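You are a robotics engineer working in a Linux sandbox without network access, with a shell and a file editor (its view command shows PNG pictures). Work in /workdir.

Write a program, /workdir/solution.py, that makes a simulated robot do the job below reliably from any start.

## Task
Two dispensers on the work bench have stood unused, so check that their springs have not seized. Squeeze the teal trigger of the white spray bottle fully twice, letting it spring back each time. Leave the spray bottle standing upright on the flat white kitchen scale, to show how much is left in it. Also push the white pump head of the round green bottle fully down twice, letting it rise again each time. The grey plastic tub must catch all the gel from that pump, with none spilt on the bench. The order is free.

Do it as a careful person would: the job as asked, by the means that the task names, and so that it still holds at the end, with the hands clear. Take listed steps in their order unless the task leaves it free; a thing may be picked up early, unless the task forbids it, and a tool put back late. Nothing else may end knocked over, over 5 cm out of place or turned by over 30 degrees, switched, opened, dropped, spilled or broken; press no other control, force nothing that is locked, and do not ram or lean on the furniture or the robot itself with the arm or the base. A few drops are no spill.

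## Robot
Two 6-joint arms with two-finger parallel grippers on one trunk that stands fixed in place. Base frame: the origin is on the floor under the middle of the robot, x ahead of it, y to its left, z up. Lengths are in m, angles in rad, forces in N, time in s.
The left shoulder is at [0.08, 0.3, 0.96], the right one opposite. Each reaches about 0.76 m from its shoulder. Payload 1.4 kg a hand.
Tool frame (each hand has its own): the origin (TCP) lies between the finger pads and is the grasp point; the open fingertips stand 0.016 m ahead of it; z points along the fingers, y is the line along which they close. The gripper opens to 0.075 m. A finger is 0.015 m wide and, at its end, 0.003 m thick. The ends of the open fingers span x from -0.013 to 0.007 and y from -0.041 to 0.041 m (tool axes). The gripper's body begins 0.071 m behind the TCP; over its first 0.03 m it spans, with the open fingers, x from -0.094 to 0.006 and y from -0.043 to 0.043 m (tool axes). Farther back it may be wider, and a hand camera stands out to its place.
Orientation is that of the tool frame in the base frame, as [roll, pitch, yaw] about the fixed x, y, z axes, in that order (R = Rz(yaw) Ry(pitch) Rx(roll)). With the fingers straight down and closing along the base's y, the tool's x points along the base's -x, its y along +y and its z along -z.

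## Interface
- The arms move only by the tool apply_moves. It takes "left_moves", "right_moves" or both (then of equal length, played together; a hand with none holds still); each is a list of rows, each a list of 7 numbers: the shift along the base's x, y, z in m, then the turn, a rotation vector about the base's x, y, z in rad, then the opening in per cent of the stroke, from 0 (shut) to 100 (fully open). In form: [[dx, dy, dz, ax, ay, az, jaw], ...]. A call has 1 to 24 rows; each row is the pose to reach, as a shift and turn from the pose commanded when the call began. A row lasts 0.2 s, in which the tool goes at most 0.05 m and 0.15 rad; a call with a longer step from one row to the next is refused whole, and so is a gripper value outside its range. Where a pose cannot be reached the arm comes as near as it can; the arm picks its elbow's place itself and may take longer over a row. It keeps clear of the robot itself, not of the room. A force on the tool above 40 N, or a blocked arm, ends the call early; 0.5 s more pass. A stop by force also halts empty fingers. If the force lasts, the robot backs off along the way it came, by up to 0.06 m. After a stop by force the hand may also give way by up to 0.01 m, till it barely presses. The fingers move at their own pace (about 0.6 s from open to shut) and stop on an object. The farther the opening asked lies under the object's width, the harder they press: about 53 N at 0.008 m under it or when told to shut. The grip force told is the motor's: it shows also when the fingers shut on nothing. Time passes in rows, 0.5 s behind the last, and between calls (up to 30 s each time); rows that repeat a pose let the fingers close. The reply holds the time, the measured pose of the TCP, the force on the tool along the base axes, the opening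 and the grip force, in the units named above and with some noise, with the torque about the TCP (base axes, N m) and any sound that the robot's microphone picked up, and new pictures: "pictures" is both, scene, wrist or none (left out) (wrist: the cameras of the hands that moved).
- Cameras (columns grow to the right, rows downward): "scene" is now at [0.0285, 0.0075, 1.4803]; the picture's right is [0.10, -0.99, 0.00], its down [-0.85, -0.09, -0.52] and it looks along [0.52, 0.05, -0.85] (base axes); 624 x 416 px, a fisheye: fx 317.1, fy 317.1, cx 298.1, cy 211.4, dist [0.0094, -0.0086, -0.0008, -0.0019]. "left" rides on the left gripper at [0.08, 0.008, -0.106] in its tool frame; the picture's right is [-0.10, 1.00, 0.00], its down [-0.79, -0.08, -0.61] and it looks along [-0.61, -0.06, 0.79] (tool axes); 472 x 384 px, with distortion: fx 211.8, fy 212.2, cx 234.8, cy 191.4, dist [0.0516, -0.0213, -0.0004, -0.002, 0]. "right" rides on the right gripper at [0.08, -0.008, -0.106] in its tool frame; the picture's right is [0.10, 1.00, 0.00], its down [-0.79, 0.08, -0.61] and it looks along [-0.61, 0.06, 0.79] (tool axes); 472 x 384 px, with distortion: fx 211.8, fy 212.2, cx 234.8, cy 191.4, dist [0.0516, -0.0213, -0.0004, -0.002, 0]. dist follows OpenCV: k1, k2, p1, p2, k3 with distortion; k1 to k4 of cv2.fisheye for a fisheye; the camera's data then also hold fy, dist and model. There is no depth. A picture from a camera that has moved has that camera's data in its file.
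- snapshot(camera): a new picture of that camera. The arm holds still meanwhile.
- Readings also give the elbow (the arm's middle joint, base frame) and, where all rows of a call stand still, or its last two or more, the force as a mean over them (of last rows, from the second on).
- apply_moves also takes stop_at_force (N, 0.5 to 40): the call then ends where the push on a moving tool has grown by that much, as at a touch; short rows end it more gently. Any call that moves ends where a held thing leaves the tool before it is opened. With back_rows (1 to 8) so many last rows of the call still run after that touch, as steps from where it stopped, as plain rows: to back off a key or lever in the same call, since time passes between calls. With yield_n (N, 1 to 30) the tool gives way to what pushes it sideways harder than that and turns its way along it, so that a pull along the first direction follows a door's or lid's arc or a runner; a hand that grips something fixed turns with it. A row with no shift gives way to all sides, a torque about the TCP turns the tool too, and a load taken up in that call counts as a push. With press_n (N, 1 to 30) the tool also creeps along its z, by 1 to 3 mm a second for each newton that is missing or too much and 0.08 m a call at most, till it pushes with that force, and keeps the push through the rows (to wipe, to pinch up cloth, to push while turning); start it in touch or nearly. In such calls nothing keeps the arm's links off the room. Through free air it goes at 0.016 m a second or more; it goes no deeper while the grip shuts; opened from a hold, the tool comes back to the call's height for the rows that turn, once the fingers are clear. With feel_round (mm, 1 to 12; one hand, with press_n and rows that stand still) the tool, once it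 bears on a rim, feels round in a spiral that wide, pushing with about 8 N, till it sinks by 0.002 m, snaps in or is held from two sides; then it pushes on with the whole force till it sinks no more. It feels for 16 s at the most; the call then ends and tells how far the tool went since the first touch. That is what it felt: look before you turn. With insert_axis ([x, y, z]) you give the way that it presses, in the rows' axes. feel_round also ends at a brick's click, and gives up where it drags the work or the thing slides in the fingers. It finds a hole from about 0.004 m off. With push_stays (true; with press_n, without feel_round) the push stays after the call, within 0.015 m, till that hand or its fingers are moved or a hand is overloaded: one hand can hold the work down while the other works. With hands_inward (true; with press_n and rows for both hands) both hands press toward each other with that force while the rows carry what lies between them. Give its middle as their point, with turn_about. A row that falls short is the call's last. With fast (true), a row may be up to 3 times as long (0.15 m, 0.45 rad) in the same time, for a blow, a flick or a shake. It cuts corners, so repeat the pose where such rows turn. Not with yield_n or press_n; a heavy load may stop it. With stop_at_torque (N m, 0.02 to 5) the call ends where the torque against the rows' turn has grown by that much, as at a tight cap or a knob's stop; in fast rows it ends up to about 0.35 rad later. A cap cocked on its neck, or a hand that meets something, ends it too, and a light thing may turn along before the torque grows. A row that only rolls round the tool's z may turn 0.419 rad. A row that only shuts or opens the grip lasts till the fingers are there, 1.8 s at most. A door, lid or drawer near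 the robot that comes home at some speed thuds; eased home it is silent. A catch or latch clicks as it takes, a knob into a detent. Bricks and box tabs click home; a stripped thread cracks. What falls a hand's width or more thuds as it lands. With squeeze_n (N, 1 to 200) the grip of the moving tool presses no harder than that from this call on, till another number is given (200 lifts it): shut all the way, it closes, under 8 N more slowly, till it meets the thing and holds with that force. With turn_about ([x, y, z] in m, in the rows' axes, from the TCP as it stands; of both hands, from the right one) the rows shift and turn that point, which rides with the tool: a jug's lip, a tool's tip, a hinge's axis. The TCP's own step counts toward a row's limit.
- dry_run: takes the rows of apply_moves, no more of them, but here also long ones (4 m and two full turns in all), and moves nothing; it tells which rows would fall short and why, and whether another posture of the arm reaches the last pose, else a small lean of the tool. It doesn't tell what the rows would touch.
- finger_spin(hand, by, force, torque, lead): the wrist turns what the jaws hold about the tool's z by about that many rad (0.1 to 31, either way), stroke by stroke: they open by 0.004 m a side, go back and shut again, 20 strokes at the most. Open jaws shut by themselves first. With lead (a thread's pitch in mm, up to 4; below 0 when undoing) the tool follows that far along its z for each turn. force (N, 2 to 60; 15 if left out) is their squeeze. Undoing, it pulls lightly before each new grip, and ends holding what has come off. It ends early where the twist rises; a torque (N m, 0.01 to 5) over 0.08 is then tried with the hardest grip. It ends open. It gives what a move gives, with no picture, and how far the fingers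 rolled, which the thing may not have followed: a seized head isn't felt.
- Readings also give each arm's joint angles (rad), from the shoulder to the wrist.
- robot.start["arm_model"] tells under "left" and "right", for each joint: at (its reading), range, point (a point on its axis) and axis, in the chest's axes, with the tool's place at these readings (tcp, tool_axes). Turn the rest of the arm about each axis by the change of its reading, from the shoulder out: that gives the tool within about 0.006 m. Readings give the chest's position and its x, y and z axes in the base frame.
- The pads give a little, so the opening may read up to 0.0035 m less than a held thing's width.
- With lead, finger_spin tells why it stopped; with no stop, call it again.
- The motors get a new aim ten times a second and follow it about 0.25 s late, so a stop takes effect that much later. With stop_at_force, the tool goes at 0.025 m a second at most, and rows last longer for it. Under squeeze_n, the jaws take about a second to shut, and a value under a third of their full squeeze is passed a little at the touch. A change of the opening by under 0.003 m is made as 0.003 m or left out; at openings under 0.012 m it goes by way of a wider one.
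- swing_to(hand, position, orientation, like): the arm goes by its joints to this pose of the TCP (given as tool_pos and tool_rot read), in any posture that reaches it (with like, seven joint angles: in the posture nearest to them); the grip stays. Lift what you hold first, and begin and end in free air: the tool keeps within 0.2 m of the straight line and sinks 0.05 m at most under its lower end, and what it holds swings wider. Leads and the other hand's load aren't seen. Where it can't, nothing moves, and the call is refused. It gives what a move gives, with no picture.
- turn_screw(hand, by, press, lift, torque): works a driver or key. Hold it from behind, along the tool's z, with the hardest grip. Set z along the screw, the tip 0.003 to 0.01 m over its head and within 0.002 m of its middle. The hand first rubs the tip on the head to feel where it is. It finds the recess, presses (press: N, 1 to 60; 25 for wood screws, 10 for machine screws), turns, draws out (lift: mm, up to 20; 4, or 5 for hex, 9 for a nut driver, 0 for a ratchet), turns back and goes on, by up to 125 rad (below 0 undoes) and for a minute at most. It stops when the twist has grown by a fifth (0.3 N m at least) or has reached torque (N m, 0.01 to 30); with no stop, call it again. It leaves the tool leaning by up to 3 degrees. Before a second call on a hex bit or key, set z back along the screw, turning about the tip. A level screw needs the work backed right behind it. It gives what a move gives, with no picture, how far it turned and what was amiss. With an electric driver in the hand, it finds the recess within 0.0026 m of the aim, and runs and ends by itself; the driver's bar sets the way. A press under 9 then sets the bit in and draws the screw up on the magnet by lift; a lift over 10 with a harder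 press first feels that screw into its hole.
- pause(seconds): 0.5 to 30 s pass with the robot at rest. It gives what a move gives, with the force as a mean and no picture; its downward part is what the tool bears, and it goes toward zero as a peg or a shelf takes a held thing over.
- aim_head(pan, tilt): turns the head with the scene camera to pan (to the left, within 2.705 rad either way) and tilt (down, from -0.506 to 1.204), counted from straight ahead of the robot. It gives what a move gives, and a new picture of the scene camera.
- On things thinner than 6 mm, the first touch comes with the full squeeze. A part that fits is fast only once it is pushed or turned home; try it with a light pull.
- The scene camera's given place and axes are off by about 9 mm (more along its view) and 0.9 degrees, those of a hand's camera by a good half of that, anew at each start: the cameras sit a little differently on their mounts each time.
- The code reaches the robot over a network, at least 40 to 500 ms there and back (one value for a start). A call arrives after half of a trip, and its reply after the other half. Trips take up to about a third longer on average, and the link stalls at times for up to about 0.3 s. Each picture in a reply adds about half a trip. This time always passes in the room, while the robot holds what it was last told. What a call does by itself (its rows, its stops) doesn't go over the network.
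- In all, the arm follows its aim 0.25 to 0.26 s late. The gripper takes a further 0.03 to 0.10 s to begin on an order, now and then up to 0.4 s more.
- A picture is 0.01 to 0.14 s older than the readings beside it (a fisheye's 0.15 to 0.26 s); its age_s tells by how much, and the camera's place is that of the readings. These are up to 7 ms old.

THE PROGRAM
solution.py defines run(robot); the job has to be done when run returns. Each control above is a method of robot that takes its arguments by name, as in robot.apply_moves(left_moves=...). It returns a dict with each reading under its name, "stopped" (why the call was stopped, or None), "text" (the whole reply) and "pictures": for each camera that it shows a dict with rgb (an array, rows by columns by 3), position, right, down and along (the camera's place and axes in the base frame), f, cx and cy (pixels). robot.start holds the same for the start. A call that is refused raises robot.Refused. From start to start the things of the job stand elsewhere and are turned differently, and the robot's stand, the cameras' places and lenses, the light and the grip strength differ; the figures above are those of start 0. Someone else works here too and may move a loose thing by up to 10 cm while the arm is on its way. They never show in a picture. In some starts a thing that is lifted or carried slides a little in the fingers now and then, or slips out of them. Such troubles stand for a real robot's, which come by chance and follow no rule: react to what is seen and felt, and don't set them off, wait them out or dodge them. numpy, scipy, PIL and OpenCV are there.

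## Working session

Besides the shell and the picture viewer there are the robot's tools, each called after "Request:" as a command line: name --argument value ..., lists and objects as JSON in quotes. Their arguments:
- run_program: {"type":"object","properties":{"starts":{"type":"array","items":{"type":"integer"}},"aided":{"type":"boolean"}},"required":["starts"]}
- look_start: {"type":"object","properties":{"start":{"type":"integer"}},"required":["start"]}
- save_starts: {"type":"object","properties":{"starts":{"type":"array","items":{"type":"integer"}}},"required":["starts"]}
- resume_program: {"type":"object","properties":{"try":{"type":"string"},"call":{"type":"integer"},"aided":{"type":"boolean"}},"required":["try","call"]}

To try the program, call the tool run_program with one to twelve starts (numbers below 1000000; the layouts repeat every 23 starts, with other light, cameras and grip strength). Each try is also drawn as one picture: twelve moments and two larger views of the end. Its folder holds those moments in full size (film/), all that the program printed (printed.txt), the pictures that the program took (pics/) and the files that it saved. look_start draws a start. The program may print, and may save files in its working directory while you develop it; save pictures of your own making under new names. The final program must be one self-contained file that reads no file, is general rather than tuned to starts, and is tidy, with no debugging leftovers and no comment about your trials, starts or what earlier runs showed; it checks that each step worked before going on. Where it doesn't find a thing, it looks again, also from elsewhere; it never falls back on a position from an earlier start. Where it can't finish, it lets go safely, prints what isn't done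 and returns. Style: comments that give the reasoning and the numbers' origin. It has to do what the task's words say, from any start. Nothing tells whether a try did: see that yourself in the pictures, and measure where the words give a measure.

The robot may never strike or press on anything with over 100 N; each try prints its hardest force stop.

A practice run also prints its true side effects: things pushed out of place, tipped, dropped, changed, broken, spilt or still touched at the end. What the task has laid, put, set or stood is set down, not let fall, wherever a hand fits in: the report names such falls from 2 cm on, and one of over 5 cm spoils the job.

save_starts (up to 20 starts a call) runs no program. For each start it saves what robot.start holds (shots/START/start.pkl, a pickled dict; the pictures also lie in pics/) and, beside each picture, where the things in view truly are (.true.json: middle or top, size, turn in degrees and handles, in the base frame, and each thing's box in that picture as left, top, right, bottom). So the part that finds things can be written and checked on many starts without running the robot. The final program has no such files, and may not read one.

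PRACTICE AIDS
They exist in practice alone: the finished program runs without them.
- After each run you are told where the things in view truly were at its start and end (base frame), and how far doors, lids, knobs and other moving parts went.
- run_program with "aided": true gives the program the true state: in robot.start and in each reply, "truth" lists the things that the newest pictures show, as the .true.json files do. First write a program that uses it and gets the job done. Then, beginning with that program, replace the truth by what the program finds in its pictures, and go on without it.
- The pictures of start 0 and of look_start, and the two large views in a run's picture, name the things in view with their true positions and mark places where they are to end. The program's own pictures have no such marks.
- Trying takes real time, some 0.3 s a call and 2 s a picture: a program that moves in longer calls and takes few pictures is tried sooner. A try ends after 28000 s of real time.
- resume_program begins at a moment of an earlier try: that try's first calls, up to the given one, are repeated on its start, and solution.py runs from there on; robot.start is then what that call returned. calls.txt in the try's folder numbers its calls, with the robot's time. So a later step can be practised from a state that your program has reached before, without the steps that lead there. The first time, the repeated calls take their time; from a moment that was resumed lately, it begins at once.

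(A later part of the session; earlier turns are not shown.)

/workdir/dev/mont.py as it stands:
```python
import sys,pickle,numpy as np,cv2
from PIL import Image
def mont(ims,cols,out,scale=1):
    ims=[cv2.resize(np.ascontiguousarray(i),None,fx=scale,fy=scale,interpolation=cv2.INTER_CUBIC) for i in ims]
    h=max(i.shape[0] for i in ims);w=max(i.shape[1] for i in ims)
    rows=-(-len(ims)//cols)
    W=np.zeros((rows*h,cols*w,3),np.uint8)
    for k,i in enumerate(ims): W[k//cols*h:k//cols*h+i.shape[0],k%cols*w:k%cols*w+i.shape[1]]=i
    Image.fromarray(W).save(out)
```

```bash
cd /workdir && cat src/2_vision.py
```

```text
# ---------------------------------------------------------------- finding the things in pictures

class View:
    """A picture with its camera, and a map from 0 to 1 for each colour of the models."""

    def __init__(self, picture):
        self.rgb = picture["rgb"].astype(np.float32)
        self.eye = np.array(picture["position"], float)
        self.axes = Rotation.from_matrix(np.array([picture[k] for k in ("right", "down", "along")]).T).as_matrix()
        self.lens = np.array([[picture["f"], 0, picture["cx"]], [0, picture["fy"], picture["cy"]], [0, 0, 1]])
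        self.dist = np.array(picture["dist"], float)
        self.fisheye = picture["model"] == "fisheye"
        self.screens = []  # solids that may hide the thing looked for
        # Ratios of the channels hold under changing light; soft limits allow for colour casts.
        r, g, b = cv2.split(cv2.GaussianBlur(self.rgb, (0, 0), 0.7))
        top, low = np.maximum(np.maximum(r, g), b), np.minimum(np.minimum(r, g), b)
        plain = 1 - ramp((top - low) / (top + 10), 0.14, 0.28)
        self.maps = {
            "teal": ramp((np.minimum(g, b) - r - 0.5 * np.abs(g - b)) / (top + 15), 0.08, 0.30),
            "green": ramp((g - np.maximum(r, b)) / (g + 15), 0.05, 0.18),
            "white": plain * (ramp(top, 90, 190) if self.fisheye else ramp(top, 30, 150)),  # hands shade it
            "grey": plain * ramp(top, 40, 70),
            "black": 1 - ramp(top, 50, 130)}

    def project(self, points):
        x, y, z = np.moveaxis((points - self.eye) @ self.axes, -1, 0)
        k = self.dist
        if self.fisheye:
            off = np.hypot(x, y) + 1e-12
            angle = np.arctan2(off, z)
            gain = angle * np.polyval([k[3], k[2], k[1], k[0], 1], angle ** 2) / off
            u, v = x * gain, y * gain
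        else:
            x, y = x / np.maximum(z, 1e-3), y / np.maximum(z, 1e-3)
            square = np.minimum(x * x + y * y, 3)  # beyond the picture the polynomial folds back
            gain = np.polyval([k[4], k[1], k[0], 1], square)
            u = x * gain + 2 * k[2] * x * y + k[3] * (square + 2 * x * x)
            v = y * gain + 2 * k[3] * x * y + k[2] * (square + 2 * y * y)
        return np.stack([u, v], -1) * self.lens.diagonal()[:2] + self.lens[:2, 2]

    def rays(self, pixels):
        undistort = cv2.fisheye.undistortPoints if self.fisheye else cv2.undistortPoints
        flat = undistort(np.array(pixels, float).reshape(-1, 1, 2), self.lens, self.dist).reshape(-1, 2)
        return np.c_[flat, np.ones(len(flat))] @ self.axes.T

    def first_hit(self, solids, pixels):
        """For each pixel the index of the nearest solid, or -1."""
        rays = self.rays(pixels)
        depth = np.array([part.entry((self.eye - origin) @ axes, rays @ axes) for part, axes, origin in solids])
        return np.where(np.isfinite(depth.min(0)), depth.argmin(0), -1)


def sample(image, pixels):
    pixels = pixels.astype(np.float32)
    return cv2.remap(image, pixels[..., 0], pixels[..., 1], cv2.INTER_LINEAR, borderMode=cv2.BORDER_REPLICATE)


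class Outline:
    """Points about 3 px apart where a model in a pose would show a change of colour."""

    def __init__(self, view, model, pose):
        solids = model.solids(pose)
        rims = [(index, *self.rim(view, *solid)) for index, solid in enumerate(solids)
                if ((solid[0].corners @ solid[1].T + solid[2] - view.eye) @ view.axes[:, 2]).min() > 0.01]
        self.count = 0
        if not rims:
            return
        owner = np.concatenate([np.full(len(rim[1]), rim[0]) for rim in rims])
        points, pixels, normals = (np.concatenate([rim[k] for rim in rims]) for k in (1, 2, 3))
        everything = solids + view.screens
        colours = np.array([part.colour for part, _, _ in everything] + ["background"])
        probes = np.vstack([pixels + distance * normals for distance in (-0.7, 0.7, 2.5)])
        inner, outer, beyond = view.first_hit(everything, probes).reshape(3, -1)
        keep = (inner == owner) & (colours[outer] != colours[owner]) & (colours[beyond] != colours[owner])
        keep &= (beyond < len(solids)) & ((pixels > 4) & (pixels < np.array(view.rgb.shape[1::-1]) - 5)).all(1)
        self.points, self.pixels, self.normals = points[keep], pixels[keep], normals[keep]
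        self.colour = colours[owner[keep]]
        self.moving = np.array([part.moves for part in model.parts])[owner[keep]]
        self.weight = np.where(self.colour == "teal", 3.0, 1.0)  # teal stands out against any background
        self.count = len(self.points)

    @staticmethod
    def rim(view, part, axes, origin):
        """Points on one part's silhouette, their pixels and their outward normals."""
        seen = (part.corners @ axes.T + origin - view.eye) @ view.axes
        order = cv2.convexHull((seen[:, :2] / seen[:, 2:]).astype(np.float32), returnPoints=False).ravel()
        ring = part.corners[np.r_[order, order[0]]]
        length = np.r_[0, np.cumsum(np.linalg.norm(np.diff(view.project(ring @ axes.T + origin), axis=0), axis=1))]
        at = np.linspace(0, length[-1], int(np.clip(length[-1] / 3, 4, 120)), endpoint=False) + 1
        here, ahead = (np.stack([np.interp(s % length[-1], length, c) for c in ring.T], 1) for s in (at, at + 0.1))
        pixels = view.project(here @ axes.T + origin)
        along = view.project(ahead @ axes.T + origin) - pixels
        return here, pixels, along[:, ::-1] * [1, -1] / (np.linalg.norm(along, axis=1, keepdims=True) + 1e-12)

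    def colour_at(self, view, offsets):
        places = self.pixels[:, None] + offsets
        values = np.zeros(places.shape[:2], np.float32)
        for colour in set(self.colour):
            rows = self.colour == colour
            values[rows] = sample(view.maps[colour], places[rows])
        return values

    def contrast(self, view, shifts):
        """For each shift, how much more of each part's colour lies inside the outline than outside."""
        step = (2 if view.fisheye else 3) * self.normals[:, None]
        return self.weight @ (self.colour_at(view, shifts - step) - self.colour_at(view, shifts + step)) / self.weight.sum()

    def edges(self, view, reach):
        """Distance along each normal to the likeliest edge within reach (px), and the trust in it."""
        steps = np.arange(-reach - 2, reach + 2.1, 0.5)
        across = steps[None, :, None] * self.normals[:, None]
        along = (self.normals[:, ::-1] * [1, -1])[:, None]
        profile = sum(sample(view.rgb, self.pixels[:, None] + across + side * along) for side in (-1, 0, 1)) / 3
        slope = 2 * np.linalg.norm(gaussian_filter1d(profile, 1.3, axis=1, order=1), axis=2)
        own = self.colour_at(view, across)
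        # An edge counts most where the part's colour ends; white on white still counts a little.
        gate = 0.15 * own[:, :-8] + np.clip(own[:, :-8] - own[:, 8:], 0, 1)
        before, slope, after, steps = slope[:, 3:-5], slope[:, 4:-4], slope[:, 5:-3], steps[4:-4]
        merit = np.sqrt(slope * gate) * ((slope >= before) & (slope > after))
        best = np.arange(self.count), (merit * np.exp(-0.5 * (steps / reach) ** 2)).argmax(1)
        bend = np.maximum(2 * slope[best] - before[best] - after[best], 1e-6)
        offset = steps[best[1]] + 0.25 * np.clip((after[best] - before[best]) / bend, -1, 1)
        return offset, ramp(merit[best], 0.4, 3.0)


def refine(view, model, pose, prior, spread):
    """Robust least squares of the outline to the edges, held near the prior by its spread (0: fixed).

    Returns the pose and the match: the share of the outline that lies on a clear edge.
    """
    pose, spread = np.array(pose, float), np.array(spread, float)
    free = np.flatnonzero(spread)
    for reach in (5, 4, 3, 2, 2) if view.fisheye else (12, 10, 8, 6, 4, 3, 2, 2):
        line = Outline(view, model, pose)
        if line.count < 30:
            return pose, 0.0
        offset, trust = line.edges(view, reach)
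        nudged = (model.locate(pose + 1e-3 * spread * (np.arange(7) == k), line.points, line.moving) for k in free)
        rate = np.stack([((view.project(points) - line.pixels) * line.normals).sum(1) / 1e-3 for points in nudged], 1)
        pull, step = (prior - pose)[free] / spread[free], np.zeros(len(free))
        for width in (1.0, 0.6, 0.35, 0.25):
            # Neighbouring points err together, so each counts for a third.
            weight = 0.3 * line.weight * trust / (1 + ((offset - rate @ step) / (width * reach)) ** 2) ** 2
            step = np.linalg.solve(rate.T @ (weight[:, None] * rate) + np.eye(len(free)), rate.T @ (weight * offset) + pull)
        pose[free] += step * spread[free]
    on_edge = np.abs(offset - rate @ step) < 1
    return pose, line.weight @ (np.minimum(2 * trust, 1) * on_edge) / line.weight.sum()


def slide(view, model, pose, radius):
    """Moves a pose across the picture, by up to radius px, to its best contrast. Returns both."""
    line = Outline(view, model, pose)
    if line.count < 30:
        return pose, -1.0
    steps = np.arange(-radius, radius + 1, 2)
    shifts = np.stack(np.meshgrid(steps, steps), -1).reshape(1, -1, 2)
    contrast = line.contrast(view, shifts)
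    ray = view.rays(view.project(pose[:3]) + shifts[0, contrast.argmax()])[0]
    return np.r_[view.eye + ray * np.linalg.norm(pose[:3] - view.eye) / np.linalg.norm(ray), pose[3:]], contrast.max()


def track(view, model, prior, spread, radius):
    """Fits a model at or near a prior pose. A moving part is tried at both ends and half way."""
    travels = (0, 0.5, 1) if spread[6] else (prior[6],)
    starts = [prior] + [slide(view, model, np.r_[prior[:6], travel], radius)[0] for travel in travels]
    return max((refine(view, model, start, prior, spread) for start in starts), key=lambda fit: fit[1])


def search(view, model, base, colour, size):
    """Looks over the whole bench for a model that stands at the height `base`.

    The spots that hold most of its telling colour over about `size` are tried in every turn.
    """
    height, cell = base + model.height, 0.005
    x, y = np.meshgrid(np.arange(0.28, 0.90, cell), np.arange(-0.65, 0.65, cell))
    seen = view.project(np.stack([x, y, np.full_like(x, height)], -1))
    inside = ((seen > 0) & (seen < view.rgb.shape[1::-1])).all(-1)
    plan = cv2.GaussianBlur(sample(view.maps[colour], seen) * inside, (0, 0), size / 3 / cell)
    trials = []
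    for _ in range(4):
        spot = np.unravel_index(plan.argmax(), plan.shape)
        plan[np.hypot(x - x[spot], y - y[spot]) < max(size / 2, 0.04)] = 0
        for yaw in np.radians(np.arange(0, 360, 15)):
            pose, _ = slide(view, model, np.array([x[spot], y[spot], height, yaw, 0, 0, 0]), 24)
            pose[:3] = view.eye + (pose[:3] - view.eye) * (height - view.eye[2]) / (pose[2] - view.eye[2])
            trials.append(slide(view, model, pose, 4))
    trials.sort(key=lambda trial: -trial[1])
    # The camera's own error (9 mm, 0.9 degrees) shows as a wrong height and lean.
    spread = [0.03, 0.03, 0.012, 0.3, 0.02, 0.02, 0]
    fits = [refine(view, model, pose, np.r_[pose[:2], height, pose[3:]], spread) for pose, _ in trials[:6]]
    return max(fits, key=lambda fit: fit[1])
```

```bash
cd /workdir && cat src/3_arm.py
```

```text
# ---------------------------------------------------------------- the arms

# Links and joint ranges as in robot.start["arm_model"]: swing, shoulder, elbow, wrist bend, yaw, roll.
UPPER, FORE, WRIST, CROOK = 0.264, 0.2523, 0.074, 0.2405
TOOL = np.array([0.044, 0, 0.1664])  # from the wrist to the TCP, in tool axes
LOW = np.array([-1.5, -1.536, 0.035, -1.536, -1.536, -2.059])
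HIGH = np.array([1.5, 2.059, 3.054, 1.536, 1.536, 2.059])
STIFFNESS = np.array([80, 80, 80, 10, 10, 10.0])  # N m per rad, from the joints' lag under a known push
FRICTION = np.array([3.5, 7, 7, 7, 6, 3.5]) / 1000  # rad by which each joint stops short


class Arm:
    """One arm, steered by its joints.

    The joints are springs, so a load or a push is made by aiming each joint past its goal by just
    the angle that it will give way. `aim` is what was last commanded, `joints` what was reached.
    """

    def __init__(self, robot, side):
        self.robot, self.side = robot, side
        self.outward = 1 if side == "left" else -1
        self.shoulder = np.array([0.06, 0.3 * self.outward, 0.96])
        self.jaw, self.load, self.parked = 100, 0.0, True
        self.read(robot.start)
        self.forget()
        view = View(robot.start["pictures"][side])
        self.camera = self.axes.T @ view.axes, self.axes.T @ (view.eye - self.place)
        self.mount, self.mount_match = np.zeros(3), 0.0

    def forward(self, joints):
        swing, shoulder, elbow, bend, yaw, roll = joints
        fore, dip = shoulder + elbow - CROOK, shoulder + elbow + bend - np.pi / 2
        out = 0.02 + UPPER * np.sin(shoulder) + FORE * np.sin(fore) + WRIST * np.cos(dip)
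        up = UPPER * np.cos(shoulder) + FORE * np.cos(fore) - WRIST * np.sin(dip)
        axes = turn_z(swing) @ turn_y(dip) @ turn_z(yaw) @ LEVEL @ turn_z(roll)
        return self.shoulder + turn_z(swing) @ [out, 0, up] + axes @ TOOL, axes

    def inverse(self, place, axes):
        x, y, z = place - axes @ TOOL - self.shoulder
        swing = np.arctan2(y, x)
        along = turn_z(-swing) @ axes[:, 2]
        yaw, dip = np.arcsin(np.clip(along[1], -1, 1)), np.arctan2(-along[2], along[0])
        out, up = np.hypot(x, y) - 0.02 - WRIST * np.cos(dip), z + WRIST * np.sin(dip)
        fold = np.arccos(np.clip((out ** 2 + up ** 2 - UPPER ** 2 - FORE ** 2) / (2 * UPPER * FORE), -1, 1))
        shoulder = np.arctan2(out, up) - np.arctan2(FORE * np.sin(fold), UPPER + FORE * np.cos(fold))
        rest = (turn_z(swing) @ turn_y(dip) @ turn_z(yaw) @ LEVEL).T @ axes
        bend = dip + np.pi / 2 - shoulder - fold - CROOK
        return np.array([swing, shoulder, fold + CROOK, bend, yaw, np.arctan2(rest[1, 0], rest[0, 0])])

    def room(self, place, axes):
        """The angle left to the nearest joint limit, or to an all but straight elbow."""
        joints = self.inverse(place, axes)
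        return min((joints - LOW).min(), (HIGH - joints).min(), joints[2] - CROOK - 0.3)

    def eased(self, place, axes):
        """The pose with the hand turned about the vertical by as little as leaves the joints room."""
        turns = [turn_z(angle) @ axes for angle in sorted(np.arange(-0.6, 0.61, 0.05), key=abs)]
        return place, max(turns, key=lambda turned: min(self.room(place, turned), 0.18))

    def crosswise(self, place):
        """The heading at which a level hand lies 1.2 rad across the forearm, pointing inward.

        The wrist bears about 1.7 N m. Across the forearm a load's lever on it is 0.13 m, not 0.24 m.
        """
        x, y = (place - self.shoulder)[:2]
        return np.arctan2(y, x) + self.outward * (np.arcsin(TOOL[2] * np.sin(1.2) / np.hypot(x, y)) - 1.2)

    def give(self, joints):
        """How far each joint gives way for each newton that the hand bears upward."""
        height = self.forward(joints)[0][2]
        return np.array([self.forward(joints + step)[0][2] - height for step in 1e-5 * np.eye(6)]) / 1e-5 / STIFFNESS

    def read(self, reply):
        self.place = np.array(reply[self.side + "_tool_pos"])
        self.axes = Rotation.from_euler("xyz", reply[self.side + "_tool_rot"]).as_matrix()
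        self.joints = self.inverse(self.place, self.axes)
        self.gap = reply[self.side + "_finger_gap"]

    def forget(self):
        """After a stop the robot counts its moves from where the arm is, so do the same."""
        self.aim, self.bias = self.joints.copy(), np.zeros(6)

    def play(self, aims, pace=0.03, jaws=None):
        """Commands these joint angles in turn, the tool going at most `pace` a row. Returns what was heard.

        `jaws` gives an opening for each aim; the last one stays.
        """
        path, openings, heard, self.parked = [self.aim], [], "", False
        for aim, jaw in zip(np.clip(aims, LOW + 0.01, HIGH - 0.01), jaws or [self.jaw] * len(aims)):
            (p0, r0), (p1, r1) = self.forward(path[-1]), self.forward(aim)
            swept = max(np.linalg.norm(rotation_vector(r1 @ r0.T)), np.abs(aim - path[-1]).max())
            count = int(np.ceil(max(np.linalg.norm(p1 - p0) / pace, swept / 0.1, 1)))
            path += list(np.linspace(path[-1], aim, count + 1)[1:])
            openings += [jaw] * count
        self.jaw = openings[-1]
        for first in range(0, len(openings), 24):
            (p0, r0), *poses = map(self.forward, path[first:first + 25])
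            rows = [[*map(float, p - p0), *map(float, rotation_vector(r @ r0.T)), jaw]
                    for (p, r), jaw in zip(poses, openings[first:])]
            reply = self.robot.apply_moves(**{self.side + "_moves": rows})
            self.read(reply)
            heard += str(reply.get("heard", ""))
            if reply["stopped"]:
                self.forget()
                raise Setback(f"the {self.side} arm was stopped: {reply['stopped']}")
            self.aim = path[first + len(rows)]
        return heard

    def follow(self, poses, pace=0.03):
        """Moves through free air, and learns from what is left over at the end."""
        aims, goal = [], self.joints
        for pose in poses:
            last, goal = goal, self.inverse(*pose)
            aims.append(goal + self.bias + FRICTION * np.tanh((goal - last) / 0.004) + self.load * self.give(goal))
        self.play(aims, pace)
        error = goal - self.joints
        if self.load:
            give = self.give(goal)
            extra = (poses[-1][0][2] - self.place[2]) / (give ** 2 @ STIFFNESS)
            self.load = np.clip(self.load + 0.8 * extra, 1, 14)
            error -= extra * give
        if np.abs(error).max() > 0.06 and not self.load:  # far more than friction: the command was reset
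            self.forget()
        else:
            self.bias += 0.6 * error

    def reach(self, place, axes, tries=1, pace=0.03):
        if self.room(place, axes) < -0.1:
            raise Setback(f"a place is out of the {self.side} arm's reach")
        for _ in range(tries):
            self.follow([(place, axes)], pace)
            if np.linalg.norm(self.place - place) < 0.0015:
                break

    def relax(self):
        """Stops pushing or pulling: commands the place where the arm is."""
        self.load = 0.0
        self.play([self.joints + self.bias], pace=0.015)

    def set_jaw(self, opening, shift=np.zeros(3)):
        """Moves the fingers gently, and the hand with them by a small shift. Returns what was heard."""
        step = self.inverse(self.place + shift, self.axes) - self.inverse(self.place, self.axes)
        shares = (0.25, 0.5, 0.75, 1, 1, 1)
        return self.play([self.aim + share * step for share in shares],
                         jaws=[self.jaw + share * (opening - self.jaw) for share in shares])

    def look(self):
        """A picture of the hand's camera, placed rightly with respect to the fingers."""
        view = View(self.robot.snapshot(camera=self.side)["pictures"][self.side])
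        self.axes = view.axes @ self.camera[0].T
        self.place = view.eye - self.axes @ self.camera[1]
        view.eye -= self.axes @ self.mount
        view.screens = [(part, self.axes, self.place) for part in fingers(self.gap).parts + [PALM]]
        return view

    def calibrate(self):
        """Finds how far the camera sits off its stated place (about 5 mm) from the fingers' outline."""
        view = self.look()
        view.eye, view.axes = self.axes.T @ (view.eye - self.place) + self.mount, self.axes.T @ view.axes
        view.screens = [(PALM, np.eye(3), 0.02 * UP)]  # also over the fingers' roots, which are no plain wedges
        pose, match = track(view, fingers(self.gap), np.zeros(7), [0.005] * 3 + [0] * 4, 36)
        if match > max(self.mount_match, 0.5):
            self.mount, self.mount_match = pose[:3], match

    def sight(self, model, prior, first=False, moving=False):
        """The thing's pose as this hand sees it, in the frame of this arm's readings."""
        view = self.look()
        # Against the scene camera the readings may be 3 cm and 7 degrees off; between two sights, little.
        wide = [0.02, 0.02, 0.02, 0.1, 0.06, 0.06, moving]
        narrow = [0.005, 0.005, 0.005, 0.06, 0.015, 0.015, moving]
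        pose, match = track(view, model, prior, wide if first else narrow, 56 if first else 24)
        freed, freed_match = track(view, model, pose, wide, 24)
        if freed_match > match + 0.08:  # the thing is not where it was
            pose, match = freed, freed_match
        if match < 0.36:  # right fits reach 0.45 (white on white) to 0.95, wrong ones stay under 0.3
            raise Setback(f"the {self.side} hand does not see the {model.name} where it was")
        return pose

    def solids(self):
        """Rough shapes of hand and arm, for what they hide from the scene camera."""
        swing, shoulder = self.joints[:2]
        elbow = self.shoulder + turn_z(swing) @ [0.02 + UPPER * np.sin(shoulder), 0, UPPER * np.cos(shoulder)]
        wrist = self.place - self.axes @ TOOL
        bend = wrist - WRIST * turn_z(swing) @ turn_y(self.joints[1:4].sum() - np.pi / 2)[:, 0]
        ball = np.array(rings((-45, 25), (0, 50), (45, 25), count=8))
        links = [Part("arm", np.vstack([ball + 1000 * a, ball + 1000 * b]))
                 for a, b in ((self.shoulder, elbow), (elbow, bend), (bend, wrist), (wrist, wrist + 0.06 * self.axes[:, 2]))]
        return ([(part, np.eye(3), np.zeros(3)) for part in links]
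                + [(part, self.axes, self.place) for part in fingers(self.gap).parts + [PALM]])
```

```bash
cd /workdir && cat src/4_job.py
```

```text
# ---------------------------------------------------------------- the job

BENCH = 0.86
# For each thing: height of its foot, its telling colour and that patch's size, least match of a true fit.
WANTED = {SPRAY: (BENCH, "teal", 0.04, 0.65), PUMP: (BENCH + 0.004, "green", 0.08, 0.6),
          SCALE: (BENCH, "white", 0.17, 0.75), TUB: (BENCH, "grey", 0.3, 0.6)}
PAN = np.array([0.018, 0, 0.018])  # middle of the scale's weighing area, clear of display and key
OUTLET = np.array([0.113, 0, 0.163])  # of the pump's spout
PUMP_TOP = 0.185
NECK = np.array([0, 0, 0.190])  # the fingers fit between the shoulder at 183 mm and the collar at 210 mm
# Between the collar's back and the trigger's front, low on the trigger for leverage, under the head's tail.
TRIGGER_GRIP = np.array([0.0135, 0, 0.203])
FLEX = 0.0006  # m per N by which the links bend beyond what the readings show


def lean_of(pose):
    return turn([pose[4], pose[5], 0])


def spot(model, pose, point):
    axes, foot = model.frame(pose)
    return foot + axes @ point


def within(model, pose, place):
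    """A place in a thing's own frame."""
    axes, foot = model.frame(pose)
    return axes.T @ (place - foot)


def backed(pose, distance):
    place, axes = pose
    return place - distance * axes[:, 2], axes


def on_scale(bottle, scale):
    """Upright, with its whole foot (93 mm long) on the weighing area (140 mm wide)."""
    foot = within(SCALE, scale, spot(SPRAY, bottle, np.zeros(3))) - PAN
    return np.abs(foot[:2]).max() < 0.023 and np.hypot(*(bottle - scale)[4:6]) < 0.08


def over_tub(pump, tub):
    """How far inside the tub's walls the gel will fall."""
    return (np.array([0.146, 0.167]) - np.abs(within(TUB, tub, spot(PUMP, pump, OUTLET))[:2])).min()


class Job:
    def __init__(self, robot):
        self.robot = robot
        self.left, self.right = Arm(robot, "left"), Arm(robot, "right")
        self.pumps = self.squeezes = 0
        self.weighed = False
        self.tried = []  # headings from which the spray bottle's neck was approached in vain
        self.seen = {}  # latest pose of each thing by the scene camera

    # ------------------------------------------------------------ looking

    def prepare(self):
        """Lifts the hands straight up (one may start inside the tub) and calibrates their cameras."""
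        for arm in (self.left, self.right):
            arm.reach(np.r_[arm.place[:2], max(arm.place[2], 1.0)], pointing(0, 1.4))
            arm.calibrate()
            self.park(arm)
            if arm.mount_match < 0.8:
                arm.calibrate()

    def park(self, arm, aside=0.33):
        """Near the robot and high, where the hand hides nothing on the bench."""
        arm.reach(np.array([0.36, aside * arm.outward, 1.13]), pointing(0, 0.5))
        arm.parked = True

    def look(self, *models):
        """Takes a scene picture and returns those of the things that it shows."""
        view = View(self.robot.snapshot(camera="scene")["pictures"]["scene"])
        view.screens = self.left.solids() + self.right.solids()
        found = {}
        for model in models:  # tall things first, as they hide the flat ones
            base, colour, size, least = WANTED[model]
            fits = []
            if model in self.seen:
                fits.append(track(view, model, self.seen[model], [0.015, 0.015, 0.012, 0.1, 0.04, 0.04, 0], 14))
            if not fits or fits[0][1] < least + 0.15:
                fits.append(search(view, model, base, colour, size))
            pose, match = max(fits, key=lambda fit: fit[1])
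            if match > least:
                found[model] = self.seen[model] = pose
                view.screens += model.solids(pose)
        return found

    def survey(self, *models):
        """Finds the things, if need be with the head turned and the hands moved aside."""
        found = {}
        for pan, tilt, aside in ((0, 0.8, None), (0, 0.8, 0.48), (0.4, 0.8, None), (-0.4, 0.8, None), (0, 1.05, None)):
            for arm in (self.left, self.right) if aside else ():
                self.park(arm, aside)
            self.robot.aim_head(pan=pan, tilt=tilt)
            found.update(self.look(*models))
            if len(found) == len(models):
                return [found[model] for model in models]
        raise Setback("cannot find the " + " and the ".join(model.name for model in models if model not in found))

    def line_up(self, arm, model, pose, target, tolerance, tries=3, moving=False):
        """Moves to target(pose) and looks, till the hand is where it should be by what it sees."""
        for _ in range(tries):
            arm.reach(*arm.eased(*target(pose)), tries=2, pace=0.02)
            before, pose = pose, arm.sight(model, pose, moving=moving)
            if np.linalg.norm(pose[:3] - before[:3]) > 0.02:
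                raise Setback(f"the {model.name} has moved")
            if np.linalg.norm(target(pose)[0] - arm.place) < tolerance:
                break
        if np.linalg.norm(target(pose)[0] - arm.place) > tolerance + 0.003:
            raise Setback(f"the {arm.side} hand does not come in line with the {model.name}")
        return pose

    # ------------------------------------------------------------ the pump

    def pump(self):
        """Presses the head with the side of the shut fingers, from the right.

        Fingers that point down would fold the weak wrist; lying level and turned well across the
        forearm they load it least, and their camera sees the stem.
        """
        arm = self.right
        pose, tub = self.survey(PUMP, TUB)
        top = spot(PUMP, pose, PUMP_TOP * UP)
        headings = [h for h in np.radians(np.arange(-20, 90)) if arm.room(top, pointing(h, 0.07, np.pi / 2)) > 0.28]
        if not headings:
            raise Setback("the pump is out of reach")

        def touch(pose, above=0.0):
            # The lower finger's side lies 5 mm under the TCP, and its middle 3 mm beside it.
            axes = lean_of(pose) @ pointing(headings[-1], 0.07, np.pi / 2)
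            return spot(PUMP, pose, (PUMP_TOP + 0.005 + above) * UP) + 0.003 * axes[:, 0], axes

        arm.jaw = 0
        arm.reach(*arm.eased(*backed(touch(pose, 0.065), 0.04)), tries=2)
        pose = arm.sight(PUMP, pose, first=True)
        pose = self.line_up(arm, PUMP, pose, lambda p: touch(p, 0.025), 0.003, moving=True)
        while self.pumps < 2:
            found = self.look(PUMP, TUB)
            if len(found) < 2 or over_tub(found[PUMP], found[TUB]) < 0.012:
                raise Setback("the spout is not seen to be over the tub")
            self.press(pose, touch(pose))
            arm.jaw = 0
            arm.play([arm.inverse(*touch(pose, 0.03)) + arm.bias])
            pose = self.line_up(arm, PUMP, pose, lambda p: touch(p, 0.025), 0.003, moving=True)
            if pose[6] > 0.2:
                self.robot.pause(seconds=3)
                if arm.sight(PUMP, pose, moving=True)[6] > 0.2:
                    raise Setback("the pump head does not rise again")

    def press(self, pose, touch):
        """One stroke, in stages, watching the stem."""
        arm = self.right

        def push(force):
            goal = arm.inverse(touch[0] - (0.013 * min(force / 20, 1) + 0.0003 * force) * UP, touch[1])
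            arm.play([goal + arm.bias - force * arm.give(goal)] * 3, pace=0.02)
            return arm.sight(PUMP, pose - np.r_[FLEX * force * UP, np.zeros(4)], moving=True)[6]

        force = 12
        depth = push(force)
        if depth < 0.12:
            raise Setback("the finger has missed the pump head")
        try:
            # The arm counts as blocked when its shoulder lags by 0.175 rad, so stay under that. Opening
            # the jaws then drives the lower finger on, while the shoulder's friction helps to hold.
            for stage in range(6):
                lag = (arm.aim - arm.joints)[1]
                if stage < 2:
                    force = min(force + ((0.135, 0.156)[stage] - lag) / abs(arm.give(arm.joints)[1]), 29)
                elif lag < 0.171:
                    arm.jaw += 12
                else:
                    break
                before, depth = depth, max(depth, push(force))
                if depth > 0.98 or before > 0.92 and depth < before + 0.005:  # the picture tells it within 0.05
                    break
        finally:
            self.pumps += depth > 0.85  # within 2 mm of the stop: a further stroke would be a third dose
        if depth <= 0.85:
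            raise Setback("the pump head did not go all the way down")

    # ------------------------------------------------------------ the spray bottle

    def spray_step(self):
        """Does what is next for the spray bottle, or confirms that it stands on the scale, squeezed."""
        bottle, scale = self.survey(SPRAY, SCALE)
        self.weighed = on_scale(bottle, scale)
        if self.weighed and self.squeezes >= 2:
            return
        grip = spot(SPRAY, bottle, TRIGGER_GRIP)
        ease, angle = max((self.ease_of(grip, bottle[3] + side), side) for side in (-np.pi / 2, np.pi / 2))
        ready, self.weighed = self.weighed and ease > 0.05, False
        if ready:
            self.squeeze(bottle, angle)
        else:
            self.weigh(bottle)

    def ease_of(self, place, heading):
        """Joint room of the left arm over the last 4 cm to a level grip, less if its camera nears the tub."""
        pose = place, pointing(heading)
        ease = min(self.left.room(*pose), self.left.room(*backed(pose, 0.04)), 0.3)
        for distance in (0.1, 0.18) if TUB in self.seen else ():  # the camera hangs as low as the rim
            beside = (np.abs(within(TUB, self.seen[TUB], backed(pose, distance)[0])[:2]) - [0.153, 0.174]).max()
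            ease = min(ease, 8 * (beside - 0.02))
        return ease

    def close_in(self, pose, point, angle, opening, tolerance):
        """Brings the open left hand round a point of the spray bottle, level and at an angle from the nozzle."""
        arm = self.left

        def target(pose, back=0.0, dip=0.0):
            return backed((spot(SPRAY, pose, point), lean_of(pose) @ pointing(pose[3] + angle, dip)), back)

        arm.jaw = opening
        arm.reach(*arm.eased(*target(pose, 0.125, 0.25)), tries=2)  # dipped, as the camera looks upward
        pose = arm.sight(SPRAY, pose, first=True)
        pose = self.line_up(arm, SPRAY, pose, lambda p: target(p, 0.075, 0.08), 0.006)
        pose = self.line_up(arm, SPRAY, pose, lambda p: target(p, 0.04), tolerance)
        return self.line_up(arm, SPRAY, pose, target, tolerance), target

    def grasp(self, bottle):
        """Shuts the left hand on the neck, from behind, in front or a side. Returns the opening used."""
        arm, neck = self.left, spot(SPRAY, bottle, NECK)

        def merit(angle):
            heading, skew = bottle[3] + angle, abs(wrap(4 * angle)) / 4
            repeats = sum(abs(wrap(heading - old)) < 0.4 for old in self.tried)
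            return (self.ease_of(neck, heading) - 0.5 * skew - 0.1 * repeats
                    - 0.1 * abs(wrap(heading - arm.crosswise(neck))))

        angle = max((k * np.pi / 2 + skew for k in range(4) for skew in np.linspace(-0.3, 0.3, 9)), key=merit)
        if self.ease_of(neck, bottle[3] + angle) < -0.15:
            raise Setback("the spray bottle is out of reach")
        # From the side, one finger has to pass between neck and trigger: 50 mm leave 11 mm each way.
        opening = 66 if abs(np.sin(angle)) > 0.7 else 100
        self.tried.append(bottle[3] + angle)
        self.close_in(bottle, NECK, angle, opening, 0.003)
        arm.set_jaw(0)
        if not 0.022 < arm.gap < 0.037:  # the neck is 27 mm thick, the collar 31 mm
            arm.set_jaw(opening)
            raise Setback("the fingers have not shut on the bottle's neck")
        self.tried.pop()
        return opening

    def carry(self, shift, tilt=np.eye(3)):
        """Moves the held bottle in a straight line, the hand ending crosswise, and notes where it should be."""
        arm = self.left
        place, axes = arm.place, arm.axes
        turned = wrap(arm.crosswise(place + shift) - np.arctan2(axes[1, 2], axes[0, 2]))
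        shares = np.linspace(0, 1, int(max(np.linalg.norm(shift) / 0.02, abs(turned) / 0.07)) + 2)[1:]
        way = [(place + share * shift, turn_z(share * turned) @ tilt @ axes) for share in shares]
        arm.follow(way, pace=0.02)
        if arm.load:
            arm.reach(*way[-1], tries=2, pace=0.012)
        self.seen[SPRAY] = self.seen[SPRAY] + np.r_[arm.place - place, turned, rotation_vector(tilt)[:2], 0]

    def weigh(self, bottle):
        """Takes the bottle by its neck and stands it on the scale, keeping it low all the way."""
        arm = self.left
        opening = self.grasp(bottle)
        free_bias, floor = arm.bias.copy(), arm.place[2]
        try:
            self.carry(np.zeros(3))  # turned while it still stands, as the straight wrist cannot lift it
            arm.load = 6.0  # a first guess; the arm's sag tells the rest
            clearance = 0.016
            rise = spot(SCALE, self.seen[SCALE], PAN)[2] - spot(SPRAY, bottle, np.zeros(3))[2]
            self.carry((np.clip(rise, 0, 0.018) + clearance + FLEX * arm.load) * UP)
            for _ in range(6):
                # Bottle and scale in one picture: the camera's own error drops out.
                if SPRAY not in self.look(SPRAY, SCALE):
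                    raise Setback("the spray bottle is not seen in the hand")
                bottle, scale = self.seen[SPRAY], self.seen[SCALE]
                shift = spot(SCALE, scale, PAN + NECK + clearance * UP) - spot(SPRAY, bottle, NECK)
                tilt = np.r_[(scale - bottle)[4:6], 0]
                if np.linalg.norm(shift[:2]) < 0.008 and np.linalg.norm(tilt) < 0.04:
                    floor = arm.place[2] + shift[2] - clearance
                    break
                self.carry(shift * ([0, 0, 1] if shift[2] > 0.008 else [1, 1, shift[2] > 0]), turn(tilt))
        finally:
            self.set_down(floor, free_bias)
            arm.set_jaw(opening)

    def set_down(self, floor, free_bias):
        """Lowers the hand to a height and then stops bearing the weight: the soft joints do the rest."""
        arm = self.left
        if arm.gap > 0.02:
            goal = arm.inverse(np.r_[arm.place[:2], floor - FLEX * arm.load], arm.axes)
            arm.play([goal + arm.bias + 0.7 * arm.load * arm.give(goal), goal + free_bias, goal + free_bias], pace=0.01)
        arm.bias = free_bias
        arm.relax()

    def squeeze(self, bottle, angle):
        """Squeezes the trigger against the collar, from the side."""
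        arm = self.left
        # With the bottle 5 mm beyond the TCP, the slanting fingers just pass under the head's tail.
        point = TRIGGER_GRIP - 0.005 * turn_z(angle)[:, 0]
        pose, target = self.close_in(bottle, point, angle, 100, 0.0022)
        while self.squeezes < 2:
            if np.linalg.norm(rotation_vector(target(pose)[1] @ arm.axes.T)) > 0.15:
                raise Setback("the fingers are askew to the trigger")
            # Collar and trigger span 62 mm at rest and about 50 mm at the stop. Asking for 41 mm gives
            # the full grip, yet does not spin the bottle should the trigger slip off.
            follow = -0.006 * SPRAY.frame(pose)[0][:, 0]  # their middle moves back, and so must the hand
            try:
                full = "click" in arm.set_jaw(55, follow)
                full = full or arm.gap < 0.055 and arm.sight(SPRAY, pose, moving=True)[6] > 0.85
                self.squeezes += full
            finally:
                arm.set_jaw(100, -follow)
            pose = arm.sight(SPRAY, pose, moving=True)
            if not full:
                raise Setback("the trigger did not go all the way")
            if pose[6] > 0.4:
                raise Setback("the trigger does not spring back")
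            if self.squeezes < 2:
                pose = self.line_up(arm, SPRAY, np.r_[pose[:6], 0], target, 0.0022)

    # ------------------------------------------------------------ leaving

    def withdraw(self, arm):
        """Takes a hand out the way it came, and parks it."""
        if arm is self.right:
            arm.relax()
            arm.follow([arm.eased(*backed((arm.place + 0.04 * UP, arm.axes), 0.03))])
        else:
            arm.follow([arm.eased(*backed((arm.place, arm.axes), d)) for d in (0.03, 0.06, 0.09)], pace=0.02)
        self.park(arm)

    def attempt(self, step, arm):
        """Runs a step and leaves the hand clear, however the step went."""
        for action in (step, lambda: arm.parked or self.withdraw(arm)):
            try:
                action()
            except (Setback, self.robot.Refused) as setback:
                print("setback:", setback)


def run(robot):
    job = Job(robot)
    job.attempt(job.prepare, job.left)
    for _ in range(5):
        if job.pumps < 2:
            job.attempt(job.pump, job.right)
    for _ in range(12):
        if not (job.weighed and job.squeezes >= 2):
            job.attempt(job.spray_step, job.left)
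    undone = [text for text, done in ((f"the pump was pushed {job.pumps} of 2 times", job.pumps >= 2),
                                      (f"the trigger was squeezed {job.squeezes} of 2 times", job.squeezes >= 2),
                                      ("the spray bottle was not seen on the scale", job.weighed)) if not done]
    print("not done: " + "; ".join(undone) if undone else "done")
```

```bash
cd /workdir && cat dev/dbg.py sum.py tr.sh dev/lib.py dev/c_body.py; ls runs | tail -30
```

```text
# ---- debugging wrapper (development only)
import pickle as _pk
LOG=[];TRUTH={}
def _th(n):
    return TRUTH.get(n)
def _true(model):
    n={SPRAY:'spray bottle',PUMP:'stain gel pump bottle',SCALE:'kitchen scale',TUB:'drip tub'}.get(model);s=_th(n)
    if not s: return None
    yaw=np.radians(s['yaw']+{SPRAY:180,PUMP:-90,SCALE:90,TUB:-90}[model])
    z=s['centre'][2]+{SPRAY:.08,PUMP:.07,SCALE:.009,TUB:.05}[model]
    j=_th({SPRAY:'spray bottle trigger',PUMP:'stain gel pump'}.get(model))
    return np.array([*s['centre'][:2],z,yaw,0,0,j['now']/(20 if model is SPRAY else .013) if j else 0]),s.get('tilt')
def _cmp(model,pose):
    t=_true(model)
    if t is None: return 'pose %s'%np.round(pose,3)
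    d=pose-t[0];d[3]=wrap(d[3])
    return 'true %s yaw %.0f tilt %s | off %s trav %.2f/%.2f'%(t[0][:3].round(3),np.degrees(wrap(t[0][3])),t[1],(d[:6]*1000).round().astype(int),pose[6],t[0][6])
class _Robot:
    def __init__(s,r): s.r=r;s.start=r.start;s.Refused=r.Refused;s.n=0;s.clock=0
    def __getattr__(s,name):
        def f(**k):
            res=getattr(s.r,name)(**k);s.n+=1;s.clock=res.get('clock',s.clock)
            T=res.get('truth')
            if T and res.get('pictures'):
                for t in (T['things'] if isinstance(T,dict) else T): TRUTH[t['name']]=t
            if name=='snapshot': LOG.append(dict(kind='pic',n=s.n,cam=k['camera'],pic=res['pictures'][k['camera']],truth=T,fits=[]))
            if name=='apply_moves':
                h='left' if 'left_moves' in k else 'right'
                LOG.append(dict(kind='move',n=s.n,rows=k[h+'_moves'],res={a:b for a,b in res.items() if a not in('pictures','truth')}))
                if res.get('heard','click')!='click': say('SOUND',res['heard'])
            return res
        return f
OUT=[]
def say(*a): OUT.append('%3d %5.1f '%(ROBOT.n,ROBOT.clock)+' '.join(map(str,a)))
def _pic(): return next(e for e in LOG[::-1] if e['kind']=='pic')
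_track,_search=track,search
LAST=[]
def track(view,model,*a):
    r=_track(view,model,*a);LAST.append(r[1]);_pic()['fits'].append((model.name,r[0].copy(),r[1],view.eye.copy(),view.axes.copy(),a[0].copy()));return r
def search(view,model,*a):
    r=_search(view,model,*a);LAST.append(-r[1]);_pic()['fits'].append((model.name,r[0].copy(),r[1],view.eye.copy(),view.axes.copy(),None));return r
def _wrap(cls,name,after):
    old=getattr(cls,name)
    def f(self,*a,**k):
        LAST.clear()
        try: r=old(self,*a,**k)
        except Setback as e:
            
            if not hasattr(e,'told'): e.told=1;say('SETBACK in',name,e,np.round(LAST,2))
            raise
        after(self,r,*a,**k);return r
    setattr(cls,name,f)
def _after_sight(arm,r,model,*a,**k):
    _pic().update(p=arm.place,R=arm.axes,gap=arm.gap,pose=r.copy())
    say('  sight',model.name[:5],np.round(LAST,2),_cmp(model,r),'tcp',(within(model,r,arm.place)*1000).round(1),'gap %.1f'%(arm.gap*1000),'load %.1f'%arm.load if arm.load else '','lag %.3f'%(arm.aim-arm.joints)[1] if arm.side=='right' else '')
_wrap(Arm,'sight',_after_sight)
_wrap(Arm,'calibrate',lambda arm,r:say('mount',arm.side,(arm.mount*1000).round(1),np.round(LAST,2)))
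_wrap(Arm,'forget',lambda arm,r:say('  forget',arm.side))
def _after_look(job,r,*models):
    say('scene',np.round(LAST,2),*['\n            %s %s'%(m.name[:5],_cmp(m,r[m]) if m in r else 'MISSING') for m in models])
    if SPRAY in r and SCALE in r: say('   foot on pan',((within(SCALE,r[SCALE],spot(SPRAY,r[SPRAY],np.zeros(3)))-PAN)*1000).round(),'lean',((r[SPRAY]-r[SCALE])[4:6]*1000).round())
    if PUMP in r and TUB in r: say('   over tub %.3f'%over_tub(r[PUMP],r[TUB]))
_wrap(Job,'look',_after_look)
_wrap(Job,'carry',lambda job,r,*a:say('   carried',a[0].round(3),'load %.1f'%job.left.load,'lag',(job.left.aim-job.left.joints).round(3),'q',job.left.joints.round(2),'z %.3f gap %.1f'%(job.left.place[2],1000*job.left.gap)))
_wrap(Job,'set_down',lambda job,r,*a:say('   set down: floor %.3f z %.3f'%(a[0],job.left.place[2])))
_wrap(Arm,'set_jaw',lambda arm,r,*a:say('   jaw',a[0],'gap %.1f'%(1000*arm.gap),r))
for _n in('pump','weigh','squeeze'): _wrap(Job,_n,lambda job,r,*a,_n=_n:say('==',_n,'returned'))
_wrap(Job,'close_in',lambda job,r,pose,point,angle,*a:say('   closed in: angle %.0f heading %.0f'%(np.degrees(angle),np.degrees(wrap(pose[3]+angle))),'joints',job.left.joints.round(2)))
_run=run
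def run(robot):
    global ROBOT
    ROBOT=_Robot(robot);np.set_printoptions(suppress=True,linewidth=200)
    try: _run(ROBOT)
    finally:
        _pk.dump(LOG,open('log.pkl','wb'));open('trace.txt','w').write('\n'.join(OUT)+'\n')
import sys,re,glob
# one short block per run: setbacks, pump depths, grips, loads, weak matches
for pat in sys.argv[1:]:
  for d in sorted(glob.glob(f'/workdir/runs/{pat}*')):
    T=open(d+'/trace.txt').read().split('\n');out=[];low={}
    pump=[];
    for l in T:
        m=re.search(r'sight (\w+) *\[([^\]]*)\]',l)
        if m:
            v=max(map(float,m[2].split()));low[m[1]]=min(low.get(m[1],1),v)
            if m[1]=='pump':
                t=re.search(r'trav (\S+?)(?:/(\S+))? .*lag (\S+)',l) or re.search(r' (\S+)\]() tcp.*lag (\S+)',l)
                if t and float(t[3])>.1: pump.append('%s/%s@%s'%(t[1][:4],t[2],t[3][2:]))
                elif pump and pump[-1]!='|': pump.append('|')
        elif 'SETBACK' in l or 'SOUND' in l or 'MISSING' in l or 'forget' in l and int(l.split()[0])>0: out.append('\n   !! '+' '.join(l.split())+'\n')
        elif 'closed in' in l: out.append('in(%s,%s)'%tuple(re.search(r'angle (\S+) heading (\S+)',l).groups()))
        elif ' jaw ' in l and not 'jaw 100' in l and not 'jaw 66' in l: out.append('gap'+' '.join(l.split()[5:]))
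        elif 'carried' in l and 'load 0.0' not in l: out.append('L%s/w%s'%(re.search(r'load (\S+)',l)[1],re.search(r'lag \[([^\]]*)',l)[1].split()[3]))
        elif 'foot on pan' in l: out.append(re.sub(r'[ .]+',' ',re.search(r'pan (\[[^\]]*\])',l)[1]))
    print(d.split('/')[-1],'calls',T[-2].split()[0],'low',low,'|',open(d+'/printed.txt').read().strip().split('\n')[-1][:100]);print('  pump',' '.join(pump));print('  ',' '.join(out))
# compact trace
for r in "$@"; do echo "## $r"; sed -e 's/true \[[^]]*\]//' -e 's/  */ /g' /workdir/runs/$r/trace.txt | cut -c1-190; done
import os
os.environ['OMP_NUM_THREADS']='1';os.environ['OPENBLAS_NUM_THREADS']='1'
for f in('0_head','1_models','2_vision'): exec(open(f'/workdir/src/{f}.py').read())
from data import *
from mont import mont
np.set_printoptions(precision=1,suppress=True,linewidth=170)
def tp(e,w):
    p=true_pose(e,w)
    if p is not None: p[6]/={'spray':np.radians(20),'pump':.013}.get(w,1)
    return p
_S={(e['run'],e['cam']):e for e in starts()};_M={}
def mount(e):
    n=e['run'].split('start')[-1];k=(n,e['cam'])
    if k not in _M:
        s=_S[k] if not(e['cam']=='right' and int(n)%23==2) else e
        v=View(s['pic']);v.eye=s['R'].T@(v.eye-s['p']);v.axes=s['R'].T@v.axes;v.screens=[(PALM,np.eye(3),np.array([.003,0,.018]))]
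        _M[k]=track(v,fingers(s['gap']),np.zeros(7),[.005,.005,.005,0,0,0,0],36)[0][:3]
    return _M[k]
def view_of(e):
    v=View(e['pic'])
    if e['cam']!='scene':
        v.eye=v.eye-e['R']@mount(e)
        v.screens=[(p,e['R'],e['p']) for p in fingers(e['gap']).parts+[PALM]]
    return v
def draw(view,model,pose,size=400,pad=14,full=False):
    l=Outline(view,model,pose)
    box=np.r_[0,0,view.rgb.shape[1::-1]] if full or l.count==0 else np.r_[np.maximum(l.pixels.min(0)-pad,0),l.pixels.max(0)+pad].astype(int)
    im=view.rgb[box[1]:box[3],box[0]:box[2]].astype(np.uint8);scale=size/max(im.shape[:2])
    im=cv2.resize(im,None,fx=scale,fy=scale,interpolation=cv2.INTER_CUBIC)
    if l.count:
      for p,c in zip(l.pixels,l.colour):
        q=((p-box[:2]+.5)*scale-.5).round().astype(int)
        cv2.circle(im,tuple(map(int,q)),1,(255,0,0) if c!='teal' else (255,255,0),-1)
    return im if view.fisheye else im[::-1,::-1]
from lib import *
import pickle,sys
def newview(e,CAM):
    v=View(e['pic']);f=e['fits'][0]
    R=v.axes@CAM[0].T;p=v.eye-R@CAM[1]
    v.eye=f[3];v.screens=[(q,R,p) for q in fingers(e.get('gap',.075)).parts+[PALM]]
    return v
def items016(pat='016*'):
    out=[]
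    E=[e for e in load(pat) if e['cam']=='left' and e['fits'] and e['fits'][0][0]=='spray bottle']
    for e in E:
        if 'R' in e and e.get('pose') is not None:
            v=View(e['pic']);CAM=e['R'].T@v.axes,e['R'].T@(v.eye-e['p']);break
    for e in E:
        f=max(e['fits'],key=lambda f:f[2]);out.append(dict(view=newview(e,CAM),prior=e['fits'][0][5],e=e,spread=[.008,.008,.008,.06,.03,.03,1 if e.get('gap',1)<.06 and e.get('gap',1)>.04 else 0]))
    return out
def hulldist(view,model,pose,owner,flat):
    out=np.zeros(len(owner))
    for k,(part,R,t) in enumerate(model.solids(pose)):
        m=owner==k
        if not m.any(): continue
        s=(part.corners@R.T+t-view.eye)@view.axes;f=s[:,:2]/np.maximum(s[:,2:],.005)
        h=f[cv2.convexHull(f.astype(np.float32),returnPoints=False).ravel()]
        e=np.roll(h,-1,0)-h;n=e[:,::-1]*[1,-1];n/=np.linalg.norm(n,axis=1,keepdims=True)+1e-12
        out[m]=(flat[m]@n.T-(n*h).sum(1)).max(1)
    return out
def bundle(make,par,free,items,iters=6,reach=4,sig=3.):
    par=dict(par);p0=dict(par)
    for it in range(iters):
        S=np.zeros((len(free),)*2);g=np.zeros(len(free));ms=[]
        M={k:make({**par,k:par[k]+.1}) for k in free};m=make(par)
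        for item in items:
            v=item['view'];spread=np.array(item['spread'],float);fr=np.flatnonzero(spread)
            item['pose'],mt=refine(v,m,item['pose'],item['prior'],spread);ms.append(mt);item['match']=mt
            if mt<.3: continue
            l=Outline(v,m,item['pose']);off,tr=l.edges(v,reach)
            own=v.first_hit(m.solids(item['pose']),l.pixels-.7*l.normals)
            px=l.pixels+off[:,None]*l.normals
            def fl(px): r=v.rays(px)@v.axes;return r[:,:2]/r[:,2:]
            flat=fl(px);r=hulldist(v,m,item['pose'],own,flat)
            sc=1/np.maximum(np.abs(hulldist(v,m,item['pose'],own,fl(l.pixels+l.normals))),1e-3)
            Jp=np.stack([(hulldist(v,m,item['pose']+1e-3*spread*(np.arange(7)==k),own,flat)-r)/1e-3 for k in fr],1)*sc[:,None]
            Js=np.stack([(hulldist(v,M[k],item['pose'],own,flat)-r)/.1 for k in free],1)*sc[:,None]
            r=r*sc;w=.3*l.weight*tr/(1+(r/(.5*reach))**2)**2
            A=Jp.T@(w[:,None]*Jp)+np.eye(len(fr));B=Jp.T@(w[:,None]*Js);gp=Jp.T@(w*r)+(item['pose']-item['prior'])[fr]/spread[fr]
            S+=Js.T@(w[:,None]*Js)-B.T@np.linalg.solve(A,B);g+=Js.T@(w*r)-B.T@np.linalg.solve(A,gp)
        d0=np.array([par[k]-p0[k] for k in free]);lam=1/sig**2*len(items)/10
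        d=np.clip(-np.linalg.solve(S+lam*np.eye(len(free)),g+lam*d0*.3),-2,2)
        for k,x in zip(free,d): par[k]=round(float(par[k]+x),2)
        print(it,'match %.3f min %.2f'%(np.mean(ms),min(ms)),'step %.2f'%abs(d).max(),flush=True)
    return par
def make(d):
    sec=[rings((d['z%d'%k],d['a%d'%k],d['b%d'%k]),power=2+d['p%d'%k]/10) for k in range(5)]
    body=[Part('white',rings((0,46.6,24.5),(8,53,28),(86,d['a'],d['b']),power=2+d['p0']/10)+sec[0])]+[Part('white',a+b) for a,b in zip(sec,sec[1:])]
    return Model('spray bottle',body+[Part('white',rings((d['z4'],d['rn']),(209.5,d['rn'])))]+SPRAY.parts[3:],.215,trigger_swing)
PAR=dict(a=54,b=28,rn=13.9,z0=106,a0=53.3,b0=27,p0=7,z1=125,a1=45,b1=25,p1=6,z2=145,a2=33,b2=21.5,p2=4,z3=165,a3=22,b3=18,p3=2,z4=180,a4=14.5,b4=14.5,p4=0)
if __name__=='__main__':
    E=[e for e in load('009*')+load('013*') if e['cam']=='left' and e['tag'] in('spray','spray in','squeeze') and tp(e,'spray') is not None]
    items=[dict(view=view_of(e),prior=tp(e,'spray'),e=e,spread=[.008,.008,.008,.06,.06,.06,.06]) for e in E]+items016()
    print(len(items))
    for it in items: it['pose'],it['match']=track(it['view'],SPRAY,it['prior'],it['spread'],40)
    print('old',np.mean([it['match'] for it in items]),np.sort([it['match'] for it in items])[:30]*10)
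    par=bundle(make,PAR,[k for k in PAR if k not in('p4','z1','z2','z3')],items,iters=7,sig=4)
    print(par);print(np.sort([it['match'] for it in items])[:30]*10)
    m=make(par);items.sort(key=lambda it:it['match'])
    mont([draw(it['view'],m,it['pose'],460) for it in items[:20:2]],5,'../m.png',1)
009_start3
010_start0
010_start1
011_start0
011_start1
012_start1
012_start2
013_start1
013_start10
013_start12
013_start4
013_start5
013_start6
013_start7
013_start8
013_start9
015_start0
016_start1
017_start1
018_start1
019_start1
020_start1
021_start1
021_start23
022_start24
022_start25
022_start26
022_start27
022_start28
022_start29
```

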